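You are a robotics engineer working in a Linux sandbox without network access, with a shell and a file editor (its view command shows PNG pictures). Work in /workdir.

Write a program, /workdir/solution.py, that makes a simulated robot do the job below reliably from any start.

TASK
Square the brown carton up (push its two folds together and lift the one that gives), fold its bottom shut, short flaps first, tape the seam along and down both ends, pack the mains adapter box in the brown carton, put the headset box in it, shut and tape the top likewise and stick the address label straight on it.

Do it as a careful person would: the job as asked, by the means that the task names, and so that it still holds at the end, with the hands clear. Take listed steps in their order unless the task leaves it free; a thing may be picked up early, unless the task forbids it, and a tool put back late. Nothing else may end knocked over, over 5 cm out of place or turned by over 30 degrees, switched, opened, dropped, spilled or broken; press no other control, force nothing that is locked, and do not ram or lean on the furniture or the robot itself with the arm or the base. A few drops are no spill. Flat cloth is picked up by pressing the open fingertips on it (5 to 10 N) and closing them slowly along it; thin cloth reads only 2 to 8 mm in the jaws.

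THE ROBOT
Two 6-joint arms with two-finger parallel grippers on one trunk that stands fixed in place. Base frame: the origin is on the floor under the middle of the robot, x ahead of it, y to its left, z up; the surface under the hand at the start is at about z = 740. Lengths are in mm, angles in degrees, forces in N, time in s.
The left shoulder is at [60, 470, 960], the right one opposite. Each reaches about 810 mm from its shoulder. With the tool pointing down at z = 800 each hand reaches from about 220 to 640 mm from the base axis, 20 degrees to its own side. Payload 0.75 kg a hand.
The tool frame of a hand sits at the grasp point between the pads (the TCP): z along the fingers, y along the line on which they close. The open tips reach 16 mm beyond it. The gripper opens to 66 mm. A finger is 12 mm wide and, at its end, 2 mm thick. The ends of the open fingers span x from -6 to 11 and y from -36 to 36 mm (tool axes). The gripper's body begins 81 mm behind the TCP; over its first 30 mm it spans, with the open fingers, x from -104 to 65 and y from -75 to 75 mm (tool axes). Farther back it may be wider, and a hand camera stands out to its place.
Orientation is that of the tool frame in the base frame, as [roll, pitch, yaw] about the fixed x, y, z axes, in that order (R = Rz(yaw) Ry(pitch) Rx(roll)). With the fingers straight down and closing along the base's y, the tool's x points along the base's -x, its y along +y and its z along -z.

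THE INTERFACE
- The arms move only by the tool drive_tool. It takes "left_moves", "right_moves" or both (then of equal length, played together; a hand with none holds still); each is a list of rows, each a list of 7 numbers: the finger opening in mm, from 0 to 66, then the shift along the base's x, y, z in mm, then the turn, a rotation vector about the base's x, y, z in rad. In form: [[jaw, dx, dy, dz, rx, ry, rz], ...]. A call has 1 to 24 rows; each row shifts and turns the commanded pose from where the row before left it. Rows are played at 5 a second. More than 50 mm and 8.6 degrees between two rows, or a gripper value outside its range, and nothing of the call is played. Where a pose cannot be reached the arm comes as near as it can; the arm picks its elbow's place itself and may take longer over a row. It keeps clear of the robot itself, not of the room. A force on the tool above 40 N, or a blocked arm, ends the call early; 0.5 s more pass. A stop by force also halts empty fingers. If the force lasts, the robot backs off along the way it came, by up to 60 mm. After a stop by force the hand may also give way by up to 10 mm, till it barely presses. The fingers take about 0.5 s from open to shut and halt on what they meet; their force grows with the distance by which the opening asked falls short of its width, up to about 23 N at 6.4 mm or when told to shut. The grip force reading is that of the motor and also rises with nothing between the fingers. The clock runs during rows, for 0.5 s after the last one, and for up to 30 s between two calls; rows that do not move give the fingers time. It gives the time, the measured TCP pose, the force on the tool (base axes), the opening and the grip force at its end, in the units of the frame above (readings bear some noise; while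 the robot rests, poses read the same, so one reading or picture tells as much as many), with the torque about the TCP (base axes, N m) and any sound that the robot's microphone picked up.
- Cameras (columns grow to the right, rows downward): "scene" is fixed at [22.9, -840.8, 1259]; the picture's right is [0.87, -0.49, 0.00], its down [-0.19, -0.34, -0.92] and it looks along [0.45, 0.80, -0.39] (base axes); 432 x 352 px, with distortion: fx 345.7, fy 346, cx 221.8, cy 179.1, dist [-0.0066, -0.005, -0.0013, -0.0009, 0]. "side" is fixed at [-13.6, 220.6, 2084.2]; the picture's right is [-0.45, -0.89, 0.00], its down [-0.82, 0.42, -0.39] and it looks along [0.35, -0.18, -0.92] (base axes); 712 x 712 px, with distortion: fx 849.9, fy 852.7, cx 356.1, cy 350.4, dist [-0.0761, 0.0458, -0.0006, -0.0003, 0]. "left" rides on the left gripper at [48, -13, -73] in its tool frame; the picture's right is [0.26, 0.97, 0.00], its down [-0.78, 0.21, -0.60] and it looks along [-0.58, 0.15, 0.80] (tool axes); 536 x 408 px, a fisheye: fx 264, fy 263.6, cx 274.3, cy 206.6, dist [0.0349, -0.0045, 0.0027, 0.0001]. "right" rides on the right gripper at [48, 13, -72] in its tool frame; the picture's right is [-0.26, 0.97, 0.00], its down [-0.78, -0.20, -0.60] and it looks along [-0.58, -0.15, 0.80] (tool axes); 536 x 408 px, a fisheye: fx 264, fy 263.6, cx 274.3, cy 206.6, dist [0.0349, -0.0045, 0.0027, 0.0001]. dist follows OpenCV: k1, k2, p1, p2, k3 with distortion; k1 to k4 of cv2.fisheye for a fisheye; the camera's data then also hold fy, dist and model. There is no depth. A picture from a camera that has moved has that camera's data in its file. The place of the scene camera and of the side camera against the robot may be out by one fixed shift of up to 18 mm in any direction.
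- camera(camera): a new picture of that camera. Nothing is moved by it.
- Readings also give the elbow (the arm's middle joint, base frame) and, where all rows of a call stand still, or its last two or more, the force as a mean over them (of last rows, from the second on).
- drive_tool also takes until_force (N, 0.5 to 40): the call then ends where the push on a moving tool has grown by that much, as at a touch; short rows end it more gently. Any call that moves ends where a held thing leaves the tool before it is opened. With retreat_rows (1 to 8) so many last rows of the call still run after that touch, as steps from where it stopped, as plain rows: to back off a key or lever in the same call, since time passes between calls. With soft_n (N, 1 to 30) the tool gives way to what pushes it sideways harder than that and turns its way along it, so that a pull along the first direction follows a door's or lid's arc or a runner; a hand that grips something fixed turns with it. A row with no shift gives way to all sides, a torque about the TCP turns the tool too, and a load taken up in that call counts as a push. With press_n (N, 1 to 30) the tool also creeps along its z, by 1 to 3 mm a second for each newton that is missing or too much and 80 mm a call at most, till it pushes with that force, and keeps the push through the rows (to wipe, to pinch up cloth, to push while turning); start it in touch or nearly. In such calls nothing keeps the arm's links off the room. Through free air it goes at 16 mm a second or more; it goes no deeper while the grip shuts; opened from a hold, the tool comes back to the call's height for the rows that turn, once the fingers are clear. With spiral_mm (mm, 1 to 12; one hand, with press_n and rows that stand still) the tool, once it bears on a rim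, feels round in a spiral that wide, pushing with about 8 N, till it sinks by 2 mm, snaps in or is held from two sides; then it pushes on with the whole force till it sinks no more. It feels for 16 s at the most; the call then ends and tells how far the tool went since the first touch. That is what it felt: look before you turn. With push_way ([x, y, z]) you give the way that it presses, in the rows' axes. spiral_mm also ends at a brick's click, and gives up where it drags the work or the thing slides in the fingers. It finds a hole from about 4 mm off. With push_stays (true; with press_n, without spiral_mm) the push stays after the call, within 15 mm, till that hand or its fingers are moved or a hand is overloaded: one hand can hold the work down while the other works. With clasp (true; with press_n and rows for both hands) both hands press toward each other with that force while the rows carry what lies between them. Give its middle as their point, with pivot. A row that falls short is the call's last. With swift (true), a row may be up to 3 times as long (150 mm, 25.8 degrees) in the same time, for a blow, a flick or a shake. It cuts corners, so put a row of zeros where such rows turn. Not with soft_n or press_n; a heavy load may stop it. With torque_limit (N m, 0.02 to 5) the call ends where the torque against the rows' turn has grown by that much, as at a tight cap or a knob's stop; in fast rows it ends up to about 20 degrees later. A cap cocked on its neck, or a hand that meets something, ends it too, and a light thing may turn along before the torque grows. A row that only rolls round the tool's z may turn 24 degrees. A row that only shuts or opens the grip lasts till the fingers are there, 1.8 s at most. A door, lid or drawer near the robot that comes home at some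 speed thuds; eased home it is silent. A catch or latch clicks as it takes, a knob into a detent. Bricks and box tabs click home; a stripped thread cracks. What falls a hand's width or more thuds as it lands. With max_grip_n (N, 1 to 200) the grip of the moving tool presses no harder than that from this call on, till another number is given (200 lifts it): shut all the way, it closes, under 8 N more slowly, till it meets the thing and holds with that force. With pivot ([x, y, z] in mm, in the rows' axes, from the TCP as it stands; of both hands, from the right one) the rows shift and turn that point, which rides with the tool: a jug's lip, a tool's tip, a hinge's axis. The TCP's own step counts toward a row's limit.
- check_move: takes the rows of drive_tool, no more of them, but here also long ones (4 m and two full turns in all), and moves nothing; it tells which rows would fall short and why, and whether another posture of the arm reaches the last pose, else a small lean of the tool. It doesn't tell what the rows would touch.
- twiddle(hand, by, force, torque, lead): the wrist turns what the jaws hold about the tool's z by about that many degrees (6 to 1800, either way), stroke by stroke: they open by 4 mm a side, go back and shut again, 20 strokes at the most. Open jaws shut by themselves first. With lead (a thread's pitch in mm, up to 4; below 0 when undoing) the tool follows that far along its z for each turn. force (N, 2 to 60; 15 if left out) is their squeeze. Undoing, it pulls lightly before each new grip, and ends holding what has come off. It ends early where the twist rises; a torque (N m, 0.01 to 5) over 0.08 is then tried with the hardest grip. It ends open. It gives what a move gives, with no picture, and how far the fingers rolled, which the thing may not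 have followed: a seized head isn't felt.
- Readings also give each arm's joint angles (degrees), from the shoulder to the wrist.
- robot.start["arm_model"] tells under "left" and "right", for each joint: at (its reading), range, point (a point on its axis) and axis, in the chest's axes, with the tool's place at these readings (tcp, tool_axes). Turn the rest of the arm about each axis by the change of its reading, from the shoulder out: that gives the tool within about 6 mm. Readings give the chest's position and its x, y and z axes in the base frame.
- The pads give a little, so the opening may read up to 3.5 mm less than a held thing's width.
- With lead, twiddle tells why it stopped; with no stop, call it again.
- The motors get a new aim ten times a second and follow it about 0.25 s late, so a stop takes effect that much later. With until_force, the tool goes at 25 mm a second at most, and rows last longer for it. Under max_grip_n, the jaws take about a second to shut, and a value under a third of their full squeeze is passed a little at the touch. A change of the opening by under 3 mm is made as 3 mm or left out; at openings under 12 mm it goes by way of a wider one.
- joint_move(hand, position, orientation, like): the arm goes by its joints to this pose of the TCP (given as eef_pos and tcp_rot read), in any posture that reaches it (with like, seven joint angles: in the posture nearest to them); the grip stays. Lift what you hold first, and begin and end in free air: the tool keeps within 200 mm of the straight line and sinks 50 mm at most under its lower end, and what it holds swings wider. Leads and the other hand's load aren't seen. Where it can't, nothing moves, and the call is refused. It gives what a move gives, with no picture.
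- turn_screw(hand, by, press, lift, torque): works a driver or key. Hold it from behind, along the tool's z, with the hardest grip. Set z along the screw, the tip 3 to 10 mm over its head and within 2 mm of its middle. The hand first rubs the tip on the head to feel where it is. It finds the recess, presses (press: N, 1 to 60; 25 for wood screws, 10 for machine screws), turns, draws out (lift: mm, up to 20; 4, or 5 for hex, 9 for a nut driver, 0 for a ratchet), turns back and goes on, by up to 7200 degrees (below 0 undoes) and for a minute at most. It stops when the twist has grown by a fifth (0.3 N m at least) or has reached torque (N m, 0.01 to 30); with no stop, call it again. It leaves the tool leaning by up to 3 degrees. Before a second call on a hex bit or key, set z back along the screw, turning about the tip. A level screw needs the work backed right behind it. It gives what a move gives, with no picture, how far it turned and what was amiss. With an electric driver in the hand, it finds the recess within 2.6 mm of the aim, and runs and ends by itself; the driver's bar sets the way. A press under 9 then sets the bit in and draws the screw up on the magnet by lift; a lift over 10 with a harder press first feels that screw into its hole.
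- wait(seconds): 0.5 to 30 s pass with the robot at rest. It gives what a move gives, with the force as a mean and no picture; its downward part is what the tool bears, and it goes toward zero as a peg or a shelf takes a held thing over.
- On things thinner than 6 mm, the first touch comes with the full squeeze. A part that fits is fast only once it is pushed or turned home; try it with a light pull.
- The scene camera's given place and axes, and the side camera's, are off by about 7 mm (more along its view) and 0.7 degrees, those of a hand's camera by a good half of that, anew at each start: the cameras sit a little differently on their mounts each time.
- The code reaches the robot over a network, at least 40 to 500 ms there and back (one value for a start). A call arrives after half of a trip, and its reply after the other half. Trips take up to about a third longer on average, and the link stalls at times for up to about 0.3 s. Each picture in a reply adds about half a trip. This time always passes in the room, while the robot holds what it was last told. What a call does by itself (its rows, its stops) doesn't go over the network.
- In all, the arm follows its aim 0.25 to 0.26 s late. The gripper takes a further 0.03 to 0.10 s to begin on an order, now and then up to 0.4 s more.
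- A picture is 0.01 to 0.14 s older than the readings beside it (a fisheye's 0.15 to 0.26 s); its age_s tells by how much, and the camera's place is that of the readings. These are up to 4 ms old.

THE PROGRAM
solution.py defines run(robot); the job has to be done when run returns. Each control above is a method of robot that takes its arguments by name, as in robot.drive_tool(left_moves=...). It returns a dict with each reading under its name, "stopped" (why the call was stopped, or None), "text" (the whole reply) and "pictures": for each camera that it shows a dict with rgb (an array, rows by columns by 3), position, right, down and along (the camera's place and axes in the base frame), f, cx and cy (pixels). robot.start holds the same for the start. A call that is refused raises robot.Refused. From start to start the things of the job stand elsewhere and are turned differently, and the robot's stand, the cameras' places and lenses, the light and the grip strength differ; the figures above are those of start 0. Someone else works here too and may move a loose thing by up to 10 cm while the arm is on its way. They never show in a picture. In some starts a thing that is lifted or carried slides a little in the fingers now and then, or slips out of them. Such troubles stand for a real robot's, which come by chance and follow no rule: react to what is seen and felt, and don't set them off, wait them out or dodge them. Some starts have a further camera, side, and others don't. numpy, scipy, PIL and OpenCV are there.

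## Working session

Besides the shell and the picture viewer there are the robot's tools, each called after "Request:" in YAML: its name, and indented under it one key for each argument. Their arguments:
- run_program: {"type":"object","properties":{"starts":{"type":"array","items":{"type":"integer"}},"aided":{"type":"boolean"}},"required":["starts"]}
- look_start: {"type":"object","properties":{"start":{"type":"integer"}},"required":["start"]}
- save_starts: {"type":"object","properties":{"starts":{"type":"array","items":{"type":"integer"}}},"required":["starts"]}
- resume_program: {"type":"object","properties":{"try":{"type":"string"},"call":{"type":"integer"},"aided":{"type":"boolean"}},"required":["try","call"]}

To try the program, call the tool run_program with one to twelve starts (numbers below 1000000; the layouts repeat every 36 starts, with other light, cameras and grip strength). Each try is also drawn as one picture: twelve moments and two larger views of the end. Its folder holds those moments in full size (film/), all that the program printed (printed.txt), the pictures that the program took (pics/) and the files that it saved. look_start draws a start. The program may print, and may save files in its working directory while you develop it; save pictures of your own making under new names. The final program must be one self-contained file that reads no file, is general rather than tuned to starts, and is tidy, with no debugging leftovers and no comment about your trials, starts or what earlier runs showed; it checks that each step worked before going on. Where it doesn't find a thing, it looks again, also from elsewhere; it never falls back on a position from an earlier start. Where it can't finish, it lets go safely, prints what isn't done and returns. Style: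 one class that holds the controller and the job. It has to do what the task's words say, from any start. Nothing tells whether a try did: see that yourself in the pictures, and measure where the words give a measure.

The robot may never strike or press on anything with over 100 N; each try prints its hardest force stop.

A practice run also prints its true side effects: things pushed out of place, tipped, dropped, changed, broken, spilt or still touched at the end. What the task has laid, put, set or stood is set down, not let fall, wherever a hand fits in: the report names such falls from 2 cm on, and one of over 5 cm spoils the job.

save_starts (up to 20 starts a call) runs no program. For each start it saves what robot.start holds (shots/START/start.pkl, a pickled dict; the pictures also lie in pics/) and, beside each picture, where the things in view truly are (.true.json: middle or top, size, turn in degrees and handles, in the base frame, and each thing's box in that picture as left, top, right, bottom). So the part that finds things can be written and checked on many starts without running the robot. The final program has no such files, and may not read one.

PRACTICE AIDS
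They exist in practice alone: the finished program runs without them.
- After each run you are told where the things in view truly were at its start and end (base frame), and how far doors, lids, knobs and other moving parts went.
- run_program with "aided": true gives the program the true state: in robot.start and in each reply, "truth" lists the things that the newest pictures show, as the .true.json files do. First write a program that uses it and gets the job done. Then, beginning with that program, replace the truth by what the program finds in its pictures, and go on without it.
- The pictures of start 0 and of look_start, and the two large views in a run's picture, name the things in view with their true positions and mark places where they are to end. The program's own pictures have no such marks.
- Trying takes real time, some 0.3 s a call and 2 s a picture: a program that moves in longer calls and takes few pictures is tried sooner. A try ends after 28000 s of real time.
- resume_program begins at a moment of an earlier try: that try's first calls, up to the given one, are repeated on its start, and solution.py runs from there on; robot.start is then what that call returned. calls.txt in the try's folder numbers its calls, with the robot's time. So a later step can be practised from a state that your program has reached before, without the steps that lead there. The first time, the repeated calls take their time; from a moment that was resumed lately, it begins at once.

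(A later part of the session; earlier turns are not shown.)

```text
FAIL shut and tape the bottom RuntimeError('a move was cut short (stopped in row 11 (right hand): the force on the tool passed its limit at 40 N (the 
FAIL shut and tape the bottom RuntimeError('a move was cut short (stopped in row 11 (right hand): the force on the tool passed its limit at 40 N (the 
given up

start 141: the program ran to its end; ended at 406 s after 194 calls; force stops 3, the hardest at 40 N; side effects: mo carton back bottom is still touched; mo carton front bottom is still touched; picture: runs/090_start141/film.png
truly, at the start (base frame, mm): brown carton middle [402.0, -127.0, 742.0], turned -80.0 degrees; mains adapter box middle [415.0, 92.0, 758.0], turned 134.0 degrees; brown carton inside top [358.0, -135.0, 818.0], turned -80.0 degrees; headset box middle [352.0, 218.0, 756.0], turned -8.0 degrees; address label middle [594.0, 47.0, 815.0], turned -83.0 degrees; brown carton back wall middle [428.0, -274.0, 751.0], turned to 178.0 degrees (shut 90.0, open 0.0); brown carton back bottom flap middle [340.0, -290.0, 751.0], turned to 0.0 degrees (shut 90.0, open 0.0); brown carton right wall middle [434.0, -309.0, 744.0], turned to 2.0 degrees (shut 90.0, open 0.0); brown carton back top flap middle [515.0, -259.0, 751.0], turned to 0.0 degrees (shut 90.0, open 0.0); brown carton left wall middle [396.0, -92.0, 748.0], turned to 2.0 degrees (shut 90.0, open 0.0); brown carton right bottom flap middle [350.0, -324.0, 744.0], turned to -0.0 degrees (shut 90.0, open 0.0); brown carton front bottom flap middle [314.0, -142.0, 742.0], turned to 0.0 degrees (shut 90.0, open 0.0); brown carton right top flap middle [518.0, -294.0, 744.0], turned to -0.0 degrees (shut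 90.0, open 0.0); brown carton front top flap middle [489.0, -111.0, 742.0], turned to 0.0 degrees (shut 90.0, open 0.0); brown carton left bottom flap middle [312.0, -107.0, 748.0], turned to 0.0 degrees (shut 90.0, open 0.0); brown carton left top flap middle [479.0, -77.0, 748.0], turned to 0.0 degrees (shut 90.0, open 0.0)
truly, at the end (base frame, mm): brown carton middle [320.0, -121.0, 866.0], turned -41.0 degrees; mains adapter box middle [359.0, 302.0, 758.0], turned 155.0 degrees; brown carton inside top [370.0, -63.0, 911.0], turned -41.0 degrees; headset box middle [456.0, 262.0, 756.0], turned 157.0 degrees; address label middle [594.0, 47.0, 815.0], turned -83.0 degrees; brown carton left bottom flap middle [310.0, -12.0, 936.0], turned to 52.3 degrees (shut 90.0, open 0.0); brown carton back bottom flap middle [424.0, -9.0, 955.0], turned to 1.1 degrees (shut 90.0, open 0.0); brown carton front bottom flap middle [320.0, -121.0, 955.0], turned to 1.3 degrees (shut 90.0, open 0.0); brown carton right bottom flap middle [434.0, -117.0, 936.0], turned to 53.3 degrees (shut 90.0, open 0.0); brown carton back wall middle [425.0, -9.0, 866.0], turned to 92.3 degrees (shut 90.0, open 0.0); brown carton left wall middle [288.0, 8.0, 866.0], turned to 87.7 degrees (shut 90.0, open 0.0); brown carton right wall middle [457.0, -138.0, 866.0], turned to 87.7 degrees (shut 90.0, open 0.0); brown carton left top flap middle [288.0, 8.0, 781.0], turned to 0.0 degrees (shut 90.0, open 0.0); brown carton back top flap middle [424.0, -9.0, 778.0], turned to 0.8 degrees (shut 90.0, open 0.0); brown carton front top flap middle [317.0, -124.0, 778.0], turned to -6.0 degrees (shut 90.0, open 0.0); brown carton right top flap middle [458.0, -139.0, 781.0], turned to -1.3 degrees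 (shut 90.0, open 0.0)
truly, parts that move: brown carton back wall turns from 90 (shut) to 0 (open) degrees: 178 at the start, 45 to 178 on the way, 92.3 at the end; brown carton back bottom flap turns from 90 (shut) to 0 (open) degrees: 0 at the start, 0 to 1.2 on the way, 1.1 at the end; brown carton right wall turns from 90 (shut) to 0 (open) degrees: 2 at the start, 2 to 135 on the way, 87.7 at the end; brown carton back top flap turns from 90 (shut) to 0 (open) degrees: 0 at the start, -1.7 to 1.7 on the way, 0.8 at the end; brown carton left wall turns from 90 (shut) to 0 (open) degrees: 2 at the start, 2 to 135 on the way, 87.7 at the end; brown carton right bottom flap turns from 90 (shut) to 0 (open) degrees: -0 at the start, -0 to 104 on the way, 53.3 at the end; brown carton front bottom flap turns from 90 (shut) to 0 (open) degrees: 0 at the start, 0 to 3.8 on the way, 1.3 at the end; brown carton right top flap turns from 90 (shut) to 0 (open) degrees: -0 at the start, -1.5 to -0 on the way, -1.3 at the end
FAIL make room RuntimeError('the mains adapter box is not between the fingers')
FAIL shut and tape the bottom RuntimeError('a move was cut short (stopped in row 11 (right hand): the force on the tool passed its limit at 40 N (the 
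FAIL shut and tape the bottom RuntimeError('a move was cut short (stopped in row 11 (right hand): the force on the tool passed its limit at 40 N (the 
FAIL shut and tape the bottom RuntimeError('a move was cut short (stopped in row 11 (right hand): the force on the tool passed its limit at 40 N (the 
given up

start 142: the program ran to its end; ended at 484 s after 311 calls; force stops 3, the hardest at 40 N; side effects: none; picture: runs/090_start142/film.png
truly, at the start (base frame, mm): brown carton middle [447.0, -136.0, 742.0], turned -59.0 degrees; mains adapter box middle [443.0, 196.0, 758.0], turned 169.0 degrees; brown carton inside top [409.0, -159.0, 818.0], turned -59.0 degrees; headset box middle [371.0, 87.0, 756.0], turned -49.0 degrees; address label middle [640.0, 84.0, 815.0], turned -106.0 degrees; brown carton left bottom flap middle [357.0, -150.0, 748.0], turned to 0.0 degrees (shut 90.0, open 0.0); brown carton front bottom flap middle [371.0, -182.0, 742.0], turned to 0.0 degrees (shut 90.0, open 0.0); brown carton left wall middle [429.0, -106.0, 748.0], turned to 2.0 degrees (shut 90.0, open 0.0); brown carton back bottom flap middle [449.0, -311.0, 751.0], turned to 0.0 degrees (shut 90.0, open 0.0); brown carton back wall middle [525.0, -265.0, 751.0], turned to 178.0 degrees (shut 90.0, open 0.0); brown carton left top flap middle [502.0, -62.0, 748.0], turned to 0.0 degrees (shut 90.0, open 0.0); brown carton right bottom flap middle [471.0, -339.0, 744.0], turned to -0.0 degrees (shut 90.0, open 0.0); brown carton front top flap middle [524.0, -90.0, 742.0], turned to 0.0 degrees (shut 90.0, open 0.0); brown carton right wall middle [543.0, -295.0, 744.0], turned to 2.0 degrees (shut 90.0, open 0.0); brown carton back top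 flap middle [601.0, -219.0, 751.0], turned to 0.0 degrees (shut 90.0, open 0.0); brown carton right top flap middle [616.0, -251.0, 744.0], turned to -0.0 degrees (shut 90.0, open 0.0)
truly, at the end (base frame, mm): brown carton middle [349.0, -115.0, 866.0], turned -53.0 degrees; mains adapter box middle [336.0, 245.0, 758.0], turned 90.0 degrees; brown carton inside top [411.0, -70.0, 911.0], turned -53.0 degrees; headset box middle [574.0, 251.0, 756.0], turned -112.0 degrees; address label middle [640.0, 84.0, 815.0], turned -106.0 degrees; brown carton right bottom flap middle [452.0, -127.0, 913.0], turned to 90.0 degrees (shut 90.0, open 0.0); brown carton left bottom flap middle [366.0, -7.0, 913.0], turned to 90.0 degrees (shut 90.0, open 0.0); brown carton right wall middle [476.0, -157.0, 866.0], turned to 92.3 degrees (shut 90.0, open 0.0); brown carton left wall middle [342.0, 23.0, 866.0], turned to 92.3 degrees (shut 90.0, open 0.0); brown carton front bottom flap middle [380.0, -93.0, 917.0], turned to 90.2 degrees (shut 90.0, open 0.0); brown carton back bottom flap middle [438.0, -41.0, 917.0], turned to 90.3 degrees (shut 90.0, open 0.0); brown carton right top flap middle [476.0, -157.0, 782.0], turned to -1.1 degrees (shut 90.0, open 0.0); brown carton left top flap middle [342.0, 23.0, 782.0], turned to -0.0 degrees (shut 90.0, open 0.0); brown carton back wall middle [469.0, -19.0, 866.0], turned to 87.7 degrees (shut 90.0, open 0.0); brown carton front top flap middle [350.0, -115.0, 778.0], turned to 1.5 degrees (shut 90.0, open 0.0); brown carton back top flap middle [469.0, -18.0, 778.0], turned to -0.3 degrees (shut 90.0, open 0.0)
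truly, parts that move: brown carton left bottom flap turns from 90 (shut) to 0 (open) degrees: 0 at the start, -0.4 to 102.8 on the way, 90 at the end; brown carton front bottom flap turns from 90 (shut) to 0 (open) degrees: 0 at the start, -4.6 to 90.3 on the way, 90.2 at the end; brown carton left wall turns from 90 (shut) to 0 (open) degrees: 2 at the start, 2 to 135 on the way, 92.3 at the end; brown carton back bottom flap turns from 90 (shut) to 0 (open) degrees: 0 at the start, 0 to 90.3 on the way, 90.3 at the end; brown carton back wall turns from 90 (shut) to 0 (open) degrees: 178 at the start, 45 to 178 on the way, 87.7 at the end; brown carton left top flap turns from 90 (shut) to 0 (open) degrees: 0 at the start, 0 to 0 on the way, -0 at the end; brown carton right bottom flap turns from 90 (shut) to 0 (open) degrees: -0 at the start, -0 to 107.3 on the way, 90 at the end; brown carton front top flap turns from 90 (shut) to 0 (open) degrees: 0 at the start, -5.6 to 2.7 on the way, 1.5 at the end
FAIL shut and tape the bottom RuntimeError('a move was cut short (stopped in row 11 (right hand): the force on the tool passed its limit at 40 N (the 
FAIL shut and tape the bottom RuntimeError('a move was cut short (stopped in row 11 (right hand): the force on the tool passed its limit at 40 N (the 
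FAIL shut and tape the bottom RuntimeError('a move was cut short (stopped in row 11 (right hand): the force on the tool passed its limit at 40 N (the 
FAIL shut and tape the bottom RuntimeError('the tape does not run along the seam and down both ends')
given up
```

```bash
cd /workdir; ls runs | tail -14; cat tools/lg.sh; grep -n "def " src/main.py | head -150
```

```text
089_start93
089_start95
090_start103
090_start107
090_start130
090_start140
090_start141
090_start142
090_start72
090_start74
090_start78
090_start86
090_start93
090_start95
#!/bin/bash
# lg.sh RUN from_t to_t [exclude regex]
awk -v a=$2 -v b=$3 '$1>=a && $1<=b' /workdir/runs/$1/log.txt | grep -v -E " ck |calib|plan ${4:+|$4}" | sed "s/array//g; s/('attempt'[^)]*), //; s/RuntimeError//; s/\. / /g; s/\.\]/]/g; s/  */ /g; s/\[ /[/g; s/ \]/]/g; s/, ('move'.*)\]/]/; s/bb90 fb90 lb90 rb90/B/; s/mains adapter box/ADP/g; s/headset box/HDS/g; s/tilt 0//" | cut -c1-${W:-210}
16:def vec(*values):
20:def sin(angle):
24:def cos(angle):
28:def cross(a, b):
32:def norm(v):
36:def unit(v):
40:def heading(yaw):
44:def lean(toward, tilt):
49:def rot(axis, angle):
55:def rotvec(matrix):
59:def frame(z, x):
66:def wrap(angle, period=360):
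70:def grid(*axes):
74:def disc(x, y, radius, *levels):
78:def placed(points, place, z):
126:    def __init__(self, robot):
145:    def links(hand, q):
157:    def tool(self, hand, q=None):
161:    def joints(self, hand):
164:    def fingertip(self, hand):
168:    def gap(self, hand):
171:    def margin(self, hand, q):
175:    def solve(self, hand, point, axes, part, like=None):
196:    def command(self, hand, q, push):
200:        def torques(point, force):
220:    def pose(point, axes, jaw, force=NOUGHT, part=TIP):
224:    def shifted(self, hand, shift, jaw=None):
228:    def lag(self, hand):
235:    def note(self, reply):
239:    def resync(self, hand):
244:    def anchor(self, hand, waypoint):
252:    def play(self, paths, **options):
266:    def row(self, hand, q, jaw, push):
275:    def move(self, left=None, right=None, step=30, turn=6, **options):
302:    def smoothed(paths):
311:    def both(self, waypoint, stages, **options):
315:    def ease(self, *hands):
319:    def swing(self, left=None, right=None):
337:    def arch(self, hand, goal):
340:        def curve(height):
343:        def cost(height):
349:    def settle(self):
352:    def rest_pose(self, hand):
356:    def expect(condition, trouble):
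362:    def hand_points(self, hand, q, jaw):
370:    def clearances(self, points, with_carton=False):
393:    def imagine(self, hand, waypoint, like):
401:    def rehearse(self, motion, limit=math.inf, ignore=(), with_carton=False, beside=None, parking=math.inf):
419:    def choose(self, options, motion, dislike=lambda option: 0, **rehearsal):
431:    def assume(self, carton, top):
444:    def at(self, a, b, z):
449:    def set_up_camera(self, hand):
459:    def viewpoint(self, hand, target, yaw, tilt, distance, roll=0):
467:    def snap(self, *hands):
476:    def develop(self, hand, rgb, read):
489:    def colour(view, name):
491:        def vivid(strength, least):
514:    def eye(self, view, error=np.zeros(12)):
521:    def remounted(self, hand, error):
528:    def project(points, eye, wobble=np.zeros(6)):
533:    def outlines(parts, pixels):
545:    def coverage(self, views, parts):
553:    def edges(self, view, parts, pixels, reach):
582:    def fit(self, views, shape, guess, spread, reaches=(24, 14, 8, 5, 4, 4), eye=None, wobble=1):
617:    def locate(self, views, shape, guesses, spread, tries=3):
623:    def blobs(self, views, colour, z, least, most):
639:    def carton_shape(self, carton):
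663:    def thing_shape(name, place, floor=TABLE):
671:    def find(self, name, views, near=None, floor=TABLE):
673:        def shape(place):
692:    def calibrate(self, views):
694:        def shape(values):
697:        def eye(view, values):
716:    def find_flat_carton(self, views):
717:        def shape(place):
725:    def map_table(self, views):
751:    def survey(self):
773:    def viewpoints(self, hands, target, distance, tilt, change=0):
782:    def fit_carton(self, views, skew=2, long=2, short=2):
796:    def look_at_carton(self, hands=HANDS, **doubt):
809:    def glance(self, hands=HANDS, **doubt):
817:    def look_for(self, name, hand):
830:    def close_in(self, name, hand, hover):
840:    def drag_motion(self, shift):
846:        def press(hand, share, up=0, down=0, pull=0):
853:        def drive(*stages, step):
864:    def push_folds(self, twist, height=2.3, force=13):
870:        def at_fold(hand, skew, push, out=0, up=0):
879:        def span():
911:    def stand_motion(self, grasp, to=None):
917:        def lying(angle):
921:        def raised(angle):
924:        def grip(point, axes, jaw, back=0):
945:    def square_motion(self, to):
947:        def pinch(hand, middle, yaw, skew, jaw, up=0, out=0):
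968:    def fold_short_flaps(self, to):
970:        def on_flap(hand, carton, fold, jaw, tilt=0, radius=46, up=0, centred=False):
992:    def on_long_flap(self, side, a, fold, radius):
996:    def pinch_long_flap(self, side, fold, jaw, roll, down=0, back=0):
1001:    def fold_long_flaps(self):
1004:        def over_short_flaps(z, jaw, a, back=0):
1008:        def on_far_flap(fold, up=0, force=0):
1012:        def on_near_flap(fold, up=0, force=0):
1016:        def pinch(side, *stages, step=8):
1019:        def take(side):
1026:        def bend(side, *folds):
1069:    def astride_seam(self, a, z, force=0, b=0):
1075:    def gun_grip(pitch, u=-40, depth=0):
1079:    def at_gun(self, twist, jaw, up=0, tip=0, tilt=0):
1087:    def gun_twist(self):
1088:        def motion(twist):
1094:    def take_gun(self):
1110:    def measure_grip(self):
1112:        def grip(values):
1116:        def shape(values):
1125:    def put_gun_back(self):
1136:    def roller(self, a, z, pitch, forward=0, down=0):
1145:    def tape_motion(self):
1149:        def roll(*stages, step):
1153:        def feel(axis, *stages):
1162:        def from_afar(a, b, z, force=0):
1190:    def carry_motion(self, to):
1192:        def clasp(hand, place, z, out, force=0):
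1206:    def flip_motion(self):
1208:        def clasp(hand, z, roll, out, force=0, pitch=14):
1226:    def splay_motion(self):
1228:        def pinch(hand, fold, jaw, back=0, force=0):
1242:    def at_box(self, name, place, z, jaw, more=0):
1250:    def pick_motion(self, name, place):
1254:    def box_grasp(self, name):
1261:    def pick_cost(self, name, **rehearsal):
1266:    def take_box(self, name):
1276:    def park_motion(self, name, place):
1283:    def pack_motion(self, name):
1285:        def inside(a, z, jaw, more=0):
1298:    def on_label(point, yaw, pitch, twist, jaw):
1303:    def at_feeder(self, twist, back, up, jaw):
1308:    def pull_label(self, twist):
1316:    def lay_label(self, twist):
1320:        def held(rise, pitch, jaw=0, up=0, back=0):
1336:    def finger_on_top(self, a, b, z, force=0, jaw=0):
1339:    def press_label(self, a, b):
1347:    def settle_on(self, name, options, motion, best, scale, **rehearsal):
1351:    def places(self, ys, *yaws):
1354:    def plan_opening(self, **rehearsal):
1356:        def motion(option):
1366:    def fold_grasp(self):
1370:    def plan_standing(self, shift, **rehearsal):
1371:        def motion(place):
1379:    def make_plan(self):
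```

```bash
cd /workdir; sed -n 1,15p src/main.py; sed -n 80,445p src/main.py
```

```text
"""Erect, pack, tape and label the brown carton with two arms and the cameras on their hands.

Lengths are in mm, angles in degrees and forces in N, in the base frame unless said otherwise.
A place is (x, y, yaw). The carton's own frame has a along its seam (from the left hand's end to
the right hand's), b across it (away from the robot) and z up from the hinges of its upper flaps.
"""
import itertools
import math

import cv2
import numpy as np
from scipy.spatial import KDTree
from scipy.spatial.transform import Rotation




EYE, NOUGHT = np.eye(3), np.zeros(3)
X, Y, Z = EYE
HANDS = ("left", "right")
SIDE = {"left": -1, "right": 1}

# The arms: geometry, joint ranges and how far the soft joints give (degrees per N m).
SHOULDER = {"left": vec(60, 470, 960), "right": vec(60, -470, 960)}
UPPER_ARM, FOREARM, TOOL, REACH = 305.94, 300, 199.7, 599
LOWEST, HIGHEST = vec(-175, -104, 2, -175, -105, -175), vec(175, 70, 178, 175, 126, 175)
COMPLIANCE = vec(0.6, 0.4, 0.35, 0.7, 0.7, 2.5)

# The hand, in its tool frame.
TIP, CORNER = vec(5, 0, 16), vec(8.7, 0, 16)
FINGER = np.array([(x, y, z) for xs, y, z in (((-1, 11), 2, 16), ((-8, 14), 7, 0), ((-16, 18), 13, -20),
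                                              ((-32, -5, 22), 24, -52)) for x in xs], float)
FINGER_END = np.vstack([grid((-1, 8.7), (33, 34.1), (16,)), grid((-7.6, 16.8), (33, 46.9), (-20,))])
BODY = np.vstack([grid((-36, 22), range(-75, 76, 30), (-81, -111)), grid((-104, -70), (-22, 22), (-88, -125)),
                  grid((65,), (-26, 0, 26), (-70, -98)), grid((-28, 28), (-28, 28), (-150, -215))])

# Pictures are redrawn as by a pinhole camera; WOBBLE is how far a camera may be from where it is reckoned.
PICTURE, FOCAL, CENTRE = (720, 520), 240, vec(360, 260)
WOBBLE = vec(2.5, 2.5, 2.5, 0.35, 0.35, 0.35)

# Planning: the cells of the table's map, the room to keep from things, and the cost of parking a box.
XS, YS = np.arange(100, 900, 10), np.arange(-800, 560, 10)
ROOM, PARKING = 18, 4

# The things. The carton's upper hinges are at SLEEVE while it stands on open flaps, else at UPRIGHT.
TABLE, SLEEVE, UPRIGHT = 740, 916, 842
CARTON, ADAPTER, HEADSET, LABEL, GUN = "carton", "mains adapter box", "headset box", "address label", "tape gun"
BOXES = {ADAPTER: ("teal", vec(100, 54, 36)), HEADSET: ("pink", vec(85, 52, 32))}
LABEL_Z, GUN_Z, GUN_WEIGHT = 815, 769, 4.3
ROLLER, NOSE = vec(141, -51, 0), vec(153, -14, -29)
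GUN_PARTS = [grid((-152, -25), (-26, -7), (-15, 15)), disc(35, 10, 35, 24.5)]
GUN_BODY = np.vstack([disc(35, 10, 53, -27, 27)[::3], grid((100, 153), (-63, -20), (-29, 29))])
# Room that each thing takes: middle, half sizes, corner radius and height, in its own frame.
SOLIDS = {ADAPTER: [(0, 0, 50, 27, 0, 36)], HEADSET: [(0, 0, 42.5, 26, 0, 32)],
          LABEL: [(26, 0, 59, 60, 0, 75), (0, 0, 57, 38, 0, 77)],
          GUN: [(-88, -16, 66, 11, 0, 46), (35, 10, 0, 0, 53, 60), (110, -35, 43, 28, 0, 58)]}


class Packer:
    """The controller and the job."""

    def __init__(self, robot):
        self.robot = robot
        self.reading = robot.start
        self.heard = ""
        self.offset = {hand: np.zeros(6) for hand in HANDS}
        self.goal, self.aim, self.sent, self.push, self.drift, self.lens, self.mount, self.tint = ({} for _ in range(8))
        self.jaw, self.held = dict.fromkeys(HANDS, 66.0), dict.fromkeys(HANDS)
        for hand in HANDS:
            self.resync(hand)
            self.set_up_camera(hand)
        self.trial = None
        self.things, self.plan = {}, {}
        self.edge, self.bare, self.backdrop = None, None, None
        self.top, self.carton, self.along, self.across = None, None, X, Y
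        self.grip, self.gun_home, self.gun_astray, self.taped, self.label_pulled = None, None, False, set(), False

    # ---------------------------------------------------------------- kinematics

    @staticmethod
    def links(hand, q):
        """The tool's position and axes, and each joint's axis and a point on it."""
        side, shoulder = SIDE[hand], SHOULDER[hand]
        base = rot(Z, side * q[0])
        elbow = shoulder + base @ rot(Y, q[1]) @ vec(60, 0, 300)
        fore = base @ rot(Y, q[1] + q[2])
        wrist = elbow + FOREARM * fore[:, 2]
        rolled = fore @ rot(Z, side * q[3])
        axes = rolled @ rot(Y, q[4]) @ rot(Z, side * q[5])
        joints = np.array([side * Z, base[:, 1], base[:, 1], side * fore[:, 2], rolled[:, 1], side * axes[:, 2]])
        return wrist + TOOL * axes[:, 2], axes, joints, np.array([shoulder, shoulder, elbow, wrist, wrist, wrist])

    def tool(self, hand, q=None):
        """The tool's position and axes at these joint angles, or where it is aimed."""
        return self.links(hand, self.aim[hand] if q is None else q)[:2]

    def joints(self, hand):
        return np.delete(vec(*self.reading[hand + "_joint angles"]), 2) + self.offset[hand]

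    def fingertip(self, hand):
        position, axes = self.tool(hand, self.joints(hand))
        return position + axes @ TIP

    def gap(self, hand):
        return self.reading[hand + "_finger_gap"]

    def margin(self, hand, q):
        read = q - self.offset[hand]
        return min((read - LOWEST).min(), (HIGHEST - read).min())

    def solve(self, hand, point, axes, part, like=None):
        """Joint angles that bring a part of the tool to a point, and by how much the tool had to lean for it."""
        side, outward, lever = SIDE[hand], point - SHOULDER[hand], part + TOOL * Z
        for slack in range(26):
            leant = rot(cross(axes @ lever, outward), slack) @ axes if slack else axes
            wrist = outward - leant @ lever
            far = norm(wrist)
            if not 100 < far < REACH:
                continue
            turn, rise = np.degrees([math.atan2(wrist[1], wrist[0]), math.acos(wrist[2] / far)])
            upper = math.degrees(math.acos((UPPER_ARM ** 2 + far ** 2 - FOREARM ** 2) / (2 * UPPER_ARM * far)))
            lower = math.degrees(math.acos((FOREARM ** 2 + far ** 2 - UPPER_ARM ** 2) / (2 * FOREARM * far)))
            m = (rot(Z, turn) @ rot(Y, rise + lower)).T @ leant
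            postures = [np.r_[side * turn, rise - upper - 11.31, upper + lower + 11.31, np.degrees(
                [side * math.atan2(s * m[1, 2], s * m[0, 2]), s * math.acos(max(-1, min(1, m[2, 2]))),
                 side * math.atan2(s * m[2, 1], -s * m[2, 0])])] for s in ((1,) if like is None else (1, -1))]
            q = postures[0] if like is None else min(postures, key=lambda p: np.abs(p - like).sum())
            if self.margin(hand, q) > 1:
                return q, slack
        raise RuntimeError(f"the {hand} arm cannot reach {point.round()}")

    def command(self, hand, q, push):
        """The pose to command so that the soft joints come to q against weight, friction and a push."""
        position, axes, joints, points = self.links(hand, q)

        def torques(point, force):
            return (np.cross(point - points, force) * joints).sum(1) / 1000

        weight = sum(torques(point, -10 * mass * Z) * (np.arange(6) <= last) for mass, point, last in
                     ((1.0, points[2], 1), (0.6, points[3], 2), (0.9, points[3] + 80 * axes[:, 2], 5)))
        bend = COMPLIANCE * (torques(position, push[:3]) + joints @ push[3:])
        friction = vec(0.32, 0.2, 0.28, 0.15, 0.15, 0.33) + abs(weight) * vec(0, 0.058, 0.055, 0, 0, 0)
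        sag = -weight * vec(0, 0.13, 0.12, 0.6, 0.6, 0)
        if hand == "right" and self.grip is not None:
            load = COMPLIANCE * torques(position + axes @ vec(52, 0, 45), GUN_WEIGHT * Z)
            sag, friction = sag + load, friction + 0.15 * abs(load)
        change = q - self.aim[hand] + 0.3 * (bend - COMPLIANCE * (
            torques(position, self.push[hand][:3]) + joints @ self.push[hand][3:]))
        self.drift[hand] = np.clip(self.drift[hand] + change / 0.1, -1, 1)
        self.aim[hand], self.push[hand] = q, push
        return self.tool(hand, q - self.offset[hand] + bend + sag + friction * self.drift[hand])

    # ---------------------------------------------------------------- moving

    @staticmethod
    def pose(point, axes, jaw, force=NOUGHT, part=TIP):
        """A waypoint that brings a part of the tool to a point and pushes there with a force."""
        return point, axes, part, jaw, force

    def shifted(self, hand, shift, jaw=None):
        point, axes, part, opening, _ = self.goal[hand]
        return point + shift, axes, part, opening if jaw is None else jaw, NOUGHT

    def lag(self, hand):
        """The way from where the hand's working part is to where it is aimed."""
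        if self.trial is not None:
            return NOUGHT
        position, axes = self.tool(hand, self.joints(hand))
        return self.goal[hand][0] - position - axes @ self.goal[hand][2]

    def note(self, reply):
        self.reading = reply
        self.heard += reply.get("heard") or ""

    def resync(self, hand):
        self.aim[hand], self.push[hand], self.drift[hand] = self.joints(hand), np.zeros(6), np.zeros(6)
        self.sent[hand] = self.tool(hand, self.aim[hand] - self.offset[hand])
        self.goal[hand] = self.pose(*self.tool(hand), self.jaw[hand], part=NOUGHT)

    def anchor(self, hand, waypoint):
        """Go to a pose in free air by an absolute move, from which later rows are counted."""
        position, axes = self.sent[hand] = self.command(hand, self.solve(hand, *waypoint[:3], self.aim[hand])[0], np.zeros(6))
        self.goal[hand], read = waypoint, self.aim[hand] - self.offset[hand]
        self.note(self.robot.joint_move(
            hand=hand, position=position.tolist(), like=np.insert(read, 2, 0).tolist(),
            orientation=Rotation.from_matrix(axes).as_euler("xyz", degrees=True).tolist()))

    def play(self, paths, **options):
        """Drive the hands through lists of (joint angles, jaw, push)."""
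        for first in range(0, max(map(len, paths.values())), 24):
            rows = {hand + "_moves": [self.row(hand, *point) for point in path[first:first + 24]]
                    for hand, path in paths.items()}
            self.note(self.robot.drive_tool(**rows, **options))
            trouble = self.reading["stopped"] or next((key for key in self.reading if "out of reach" in key), None)
            if trouble:
                for hand in HANDS:
                    self.resync(hand)
                    if hand in paths and "left the tool" in trouble:
                        self.held[hand] = None
                raise RuntimeError(f"a move was cut short ({trouble})")

    def row(self, hand, q, jaw, push):
        position, axes = self.command(hand, q, push)
        was_position, was_axes = self.sent[hand]
        shift, turn = position - was_position, rotvec(axes @ was_axes.T)
        shift, turn = unit(shift) * min(norm(shift), 49.5), unit(turn) * min(norm(turn), 0.149)
        self.sent[hand] = was_position + shift, Rotation.from_rotvec(turn).as_matrix() @ was_axes
        self.jaw[hand] = jaw
        return [float(jaw), *shift.tolist(), *turn.tolist()]

    def move(self, left=None, right=None, step=30, turn=6, **options):
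        """Move one hand or both along straight lines through waypoints, by about step mm a row."""
        routes = {hand: route if isinstance(route, list) else [route]
                  for hand, route in zip(HANDS, (left, right)) if route is not None}
        if self.trial is not None:
            for hand, route in routes.items():
                for waypoint in route:
                    self.imagine(hand, waypoint, self.aim[hand])
            return
        last = {hand: self.goal[hand] for hand in routes}
        paths = {hand: [(self.aim[hand],)] for hand in routes}
        for goals in zip(*routes.values()):
            legs = {hand: (last[hand], goal, rotvec(goal[1] @ last[hand][1].T)) for hand, goal in zip(routes, goals)}
            count = math.ceil(max(max(norm(b[0] - b[1] @ b[2] - a[0] + a[1] @ a[2]) / step, norm(b[4] - a[4]) / 2.5,
                                      math.degrees(norm(spin)) / turn, 1) for a, b, spin in legs.values()) - 1e-6)
            for hand, (a, b, spin) in legs.items():
                for t in np.arange(1, count + 1) / count:
                    point, part, force = (a[i] + t * (b[i] - a[i]) for i in (0, 2, 4))
                    axes = rot(spin, t * math.degrees(norm(spin))) @ a[1]
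                    q = self.solve(hand, point, axes, part, paths[hand][-1][0])[0]
                    self.expect(np.abs(q - paths[hand][-1][0]).max() < 60 or abs(q[4]) < 8, f"the {hand} wrist would whirl")
                    paths[hand].append((q, b[3], np.r_[force, cross(axes @ part, force) / 1000]))
                last[hand] = b
        self.goal.update(last)
        self.play(self.smoothed(paths), **options)

    @staticmethod
    def smoothed(paths):
        """The paths without their first points, and with further points where a joint has far to go."""
        finer = {hand: [] for hand in paths}
        for legs in zip(*(zip(path, path[1:]) for path in paths.values())):
            count = int(max(np.abs(b[0] - a[0]).max() for a, b in legs) // 25) + 1
            for hand, (a, b) in zip(paths, legs):
                finer[hand] += [(a[0] + (b[0] - a[0]) * (i + 1) / count, *b[1:]) for i in range(count)]
        return finer

    def both(self, waypoint, stages, **options):
        """Move both hands through waypoint(hand, *stage) for each stage."""
        self.move(*([waypoint(hand, *stage) for stage in stages] for hand in HANDS), **options)

    def ease(self, *hands):
        """Aim pressing hands at where they have come to, so that they push with their force and no more."""
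        self.move(**{hand: (self.goal[hand][0] - self.lag(hand), *self.goal[hand][1:]) for hand in hands})

    def swing(self, left=None, right=None):
        """Go by the joints through free air, arching over what stands in the way."""
        goals = {hand: goal for hand, goal in zip(HANDS, (left, right)) if goal is not None}
        if self.trial is not None:
            for hand, goal in goals.items():
                self.imagine(hand, goal, None)
            return
        curves = {hand: self.arch(hand, self.solve(hand, *goal[:3])[0]) for hand, goal in goals.items()}
        count = 1
        for hand, curve in curves.items():
            qs = np.array([curve(t) for t in np.linspace(0, 1, 13)])
            poses = [self.tool(hand, q) for q in qs]
            count = max(count, 12 * np.abs(np.diff(qs, axis=0)).max() / 9, *(
                12 * max(norm(b[0] - a[0]) / 34, norm(rotvec(b[1] @ a[1].T)) / 0.12) for a, b in zip(poses, poses[1:])))
        times = np.arange(1, math.ceil(count) + 1) / math.ceil(count)
        self.goal.update(goals)
        self.play({hand: [(curve(t), goals[hand][3], np.zeros(6)) for t in times] for hand, curve in curves.items()})

    def arch(self, hand, goal):
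        start = self.aim[hand]

        def curve(height):
            return lambda t: start + t * (goal - start) - vec(0, height * sin(180 * t), 0, 0, 0, 0)

        def cost(height):
            points = np.vstack([self.hand_points(hand, curve(height)(t), 66) for t in np.linspace(0.1, 0.9, 9)])
            return 0.3 * height + sum(max(0, 30 - room) for room in self.clearances(points, True).values())

        return curve(min(range(0, 25, 4), key=cost))

    def settle(self):
        self.note(self.robot.wait(seconds=0.5))

    def rest_pose(self, hand):
        return self.pose(vec(300, -300 * SIDE[hand], 1040), frame(-Z, -heading(45 * SIDE[hand])), 66)

    @staticmethod
    def expect(condition, trouble):
        if not condition:
            raise RuntimeError(trouble)

    # ---------------------------------------------------------------- planning

    def hand_points(self, hand, q, jaw):
        position, axes = self.tool(hand, q)
        finger = FINGER + Y * jaw / 2
        points = [BODY, finger, finger * vec(1, -1, 1)]
        if hand == "right" and self.grip is not None:
            points.append((GUN_BODY - self.grip[0]) @ self.grip[1])
        return position + np.vstack(points) @ axes.T

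    def clearances(self, points, with_carton=False):
        """How far a cloud of points keeps from each thing, the robot's stand and the leaflet."""
        solids = {name: (place, SOLIDS[name]) for name, place in self.things.items()}
        solids["stand"] = vec(0, 0, 0), [(0, 0, 182, 700, 0, 88), (60, 470, 0, 0, 130, 260), (60, -470, 0, 0, 130, 260)]
        if with_carton and self.carton is not None:
            corners = (np.vstack([part for _, part in self.carton_shape(self.carton)]) - self.at(0, 0, 0))
            halves = np.abs(corners @ self.along).max(), np.abs(corners @ self.across).max()
            solids[CARTON] = self.carton, [(0, 0, *halves, 0, corners[:, 2].max() + self.at(0, 0, 0)[2] - TABLE)]
        room = {}
        for name, (place, parts) in solids.items():
            local = (points - vec(place[0], place[1], TABLE)) @ rot(Z, place[2])
            room[name] = math.inf
            for u, v, half_u, half_v, radius, height in parts:
                out = np.abs(local[:, :2] - (u, v)) - (half_u, half_v)
                aside = np.hypot(*np.maximum(out, 0).T) + np.minimum(out.max(1), 0) - radius
                above = local[:, 2] - height
                apart = np.hypot(np.maximum(aside, 0), np.maximum(above, 0)) + np.minimum(np.maximum(aside, above), 0)
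                room[name] = min(room[name], apart.min())
        if self.backdrop is not None:
            foot = np.interp(points[:, 1], YS, self.backdrop)
            room["leaflet"] = np.maximum(foot + 0.33 * (points[:, 2] - TABLE) - points[:, 0], points[:, 2] - 1010).min()
        return room

    def imagine(self, hand, waypoint, like):
        q, slack = self.solve(hand, *waypoint[:3], like)
        self.aim[hand], self.goal[hand] = q, waypoint
        strain = slack + max(0, 6 - self.margin(hand, q)) + 0.7 * max(0, 11 - abs(q[4]))
        self.expect(strain < self.trial["limit"] and (like is None or np.abs(q - like).max() < 120), "too awkward")
        self.trial["strain"] = max(self.trial["strain"], strain)
        self.trial["points"].append(self.hand_points(hand, q, waypoint[3]))

    def rehearse(self, motion, limit=math.inf, ignore=(), with_carton=False, beside=None, parking=math.inf):
        """Go through a motion in thought: how awkward and cramped it is, and the room that it takes.
        It may be done beside the open carton at a place. A box in the way costs no more than parking it."""
        kept = dict(vars(self), aim=dict(self.aim), goal=dict(self.goal), held=dict(self.held))
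        try:
            if beside is not None:
                self.assume(np.r_[beside, 90, -15, 0, -15, 0], UPRIGHT)
            self.trial = trial = {"strain": 0, "cost": 0, "limit": limit, "points": []}
            motion()
            points = np.vstack(trial["points"])
            return trial["strain"] + trial["cost"] + sum(
                min(max(0, (3 if name == "stand" else ROOM) - room), parking if name in BOXES else math.inf)
                for name, room in self.clearances(points, with_carton).items() if name not in ignore), points
        except RuntimeError:
            return math.inf, None
        finally:
            vars(self).update(kept)

    def choose(self, options, motion, dislike=lambda option: 0, **rehearsal):
        """The option with which a motion goes best, what that costs and the room that it takes."""
        best = None, math.inf, None
        for disliked, option in sorted(((dislike(option), option) for option in options), key=lambda pair: pair[0]):
            if disliked >= best[1]:
                break
            cost, points = self.rehearse(lambda: motion(option), best[1] - disliked, **rehearsal)
            if cost + disliked < best[1]:
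                best = option, cost + disliked, points
        self.expect(best[0] is not None, "there is no way within the arms' reach")
        return best

    def assume(self, carton, top):
        """Take the carton to be at (x, y, yaw, skew and its near, right, far and left flaps' angles)."""
        self.top = top
        self.carton = None if carton is None else np.r_[carton, np.zeros(8 - len(carton))]
        if carton is not None:
            self.along, self.across = heading(carton[2]), heading(carton[2] + 90)
        if self.trial is not None:
            blend = np.linspace(0, 1, 9)[:, None, None]
            edges = np.vstack([(part[:4] * blend + part[4:] * (1 - blend)).reshape(-1, 3)
                               for _, part in self.carton_shape(self.carton)])
            edges = edges[edges[:, 0] > 190]
            self.trial["points"] += [edges, edges[::3] + (edges.mean(0) - edges[::3]) * (0.5, 0.5, 0)]

    def at(self, a, b, z):
        return vec(*self.carton[:2], (self.top or TABLE) + z) + a * self.along + b * self.across
```

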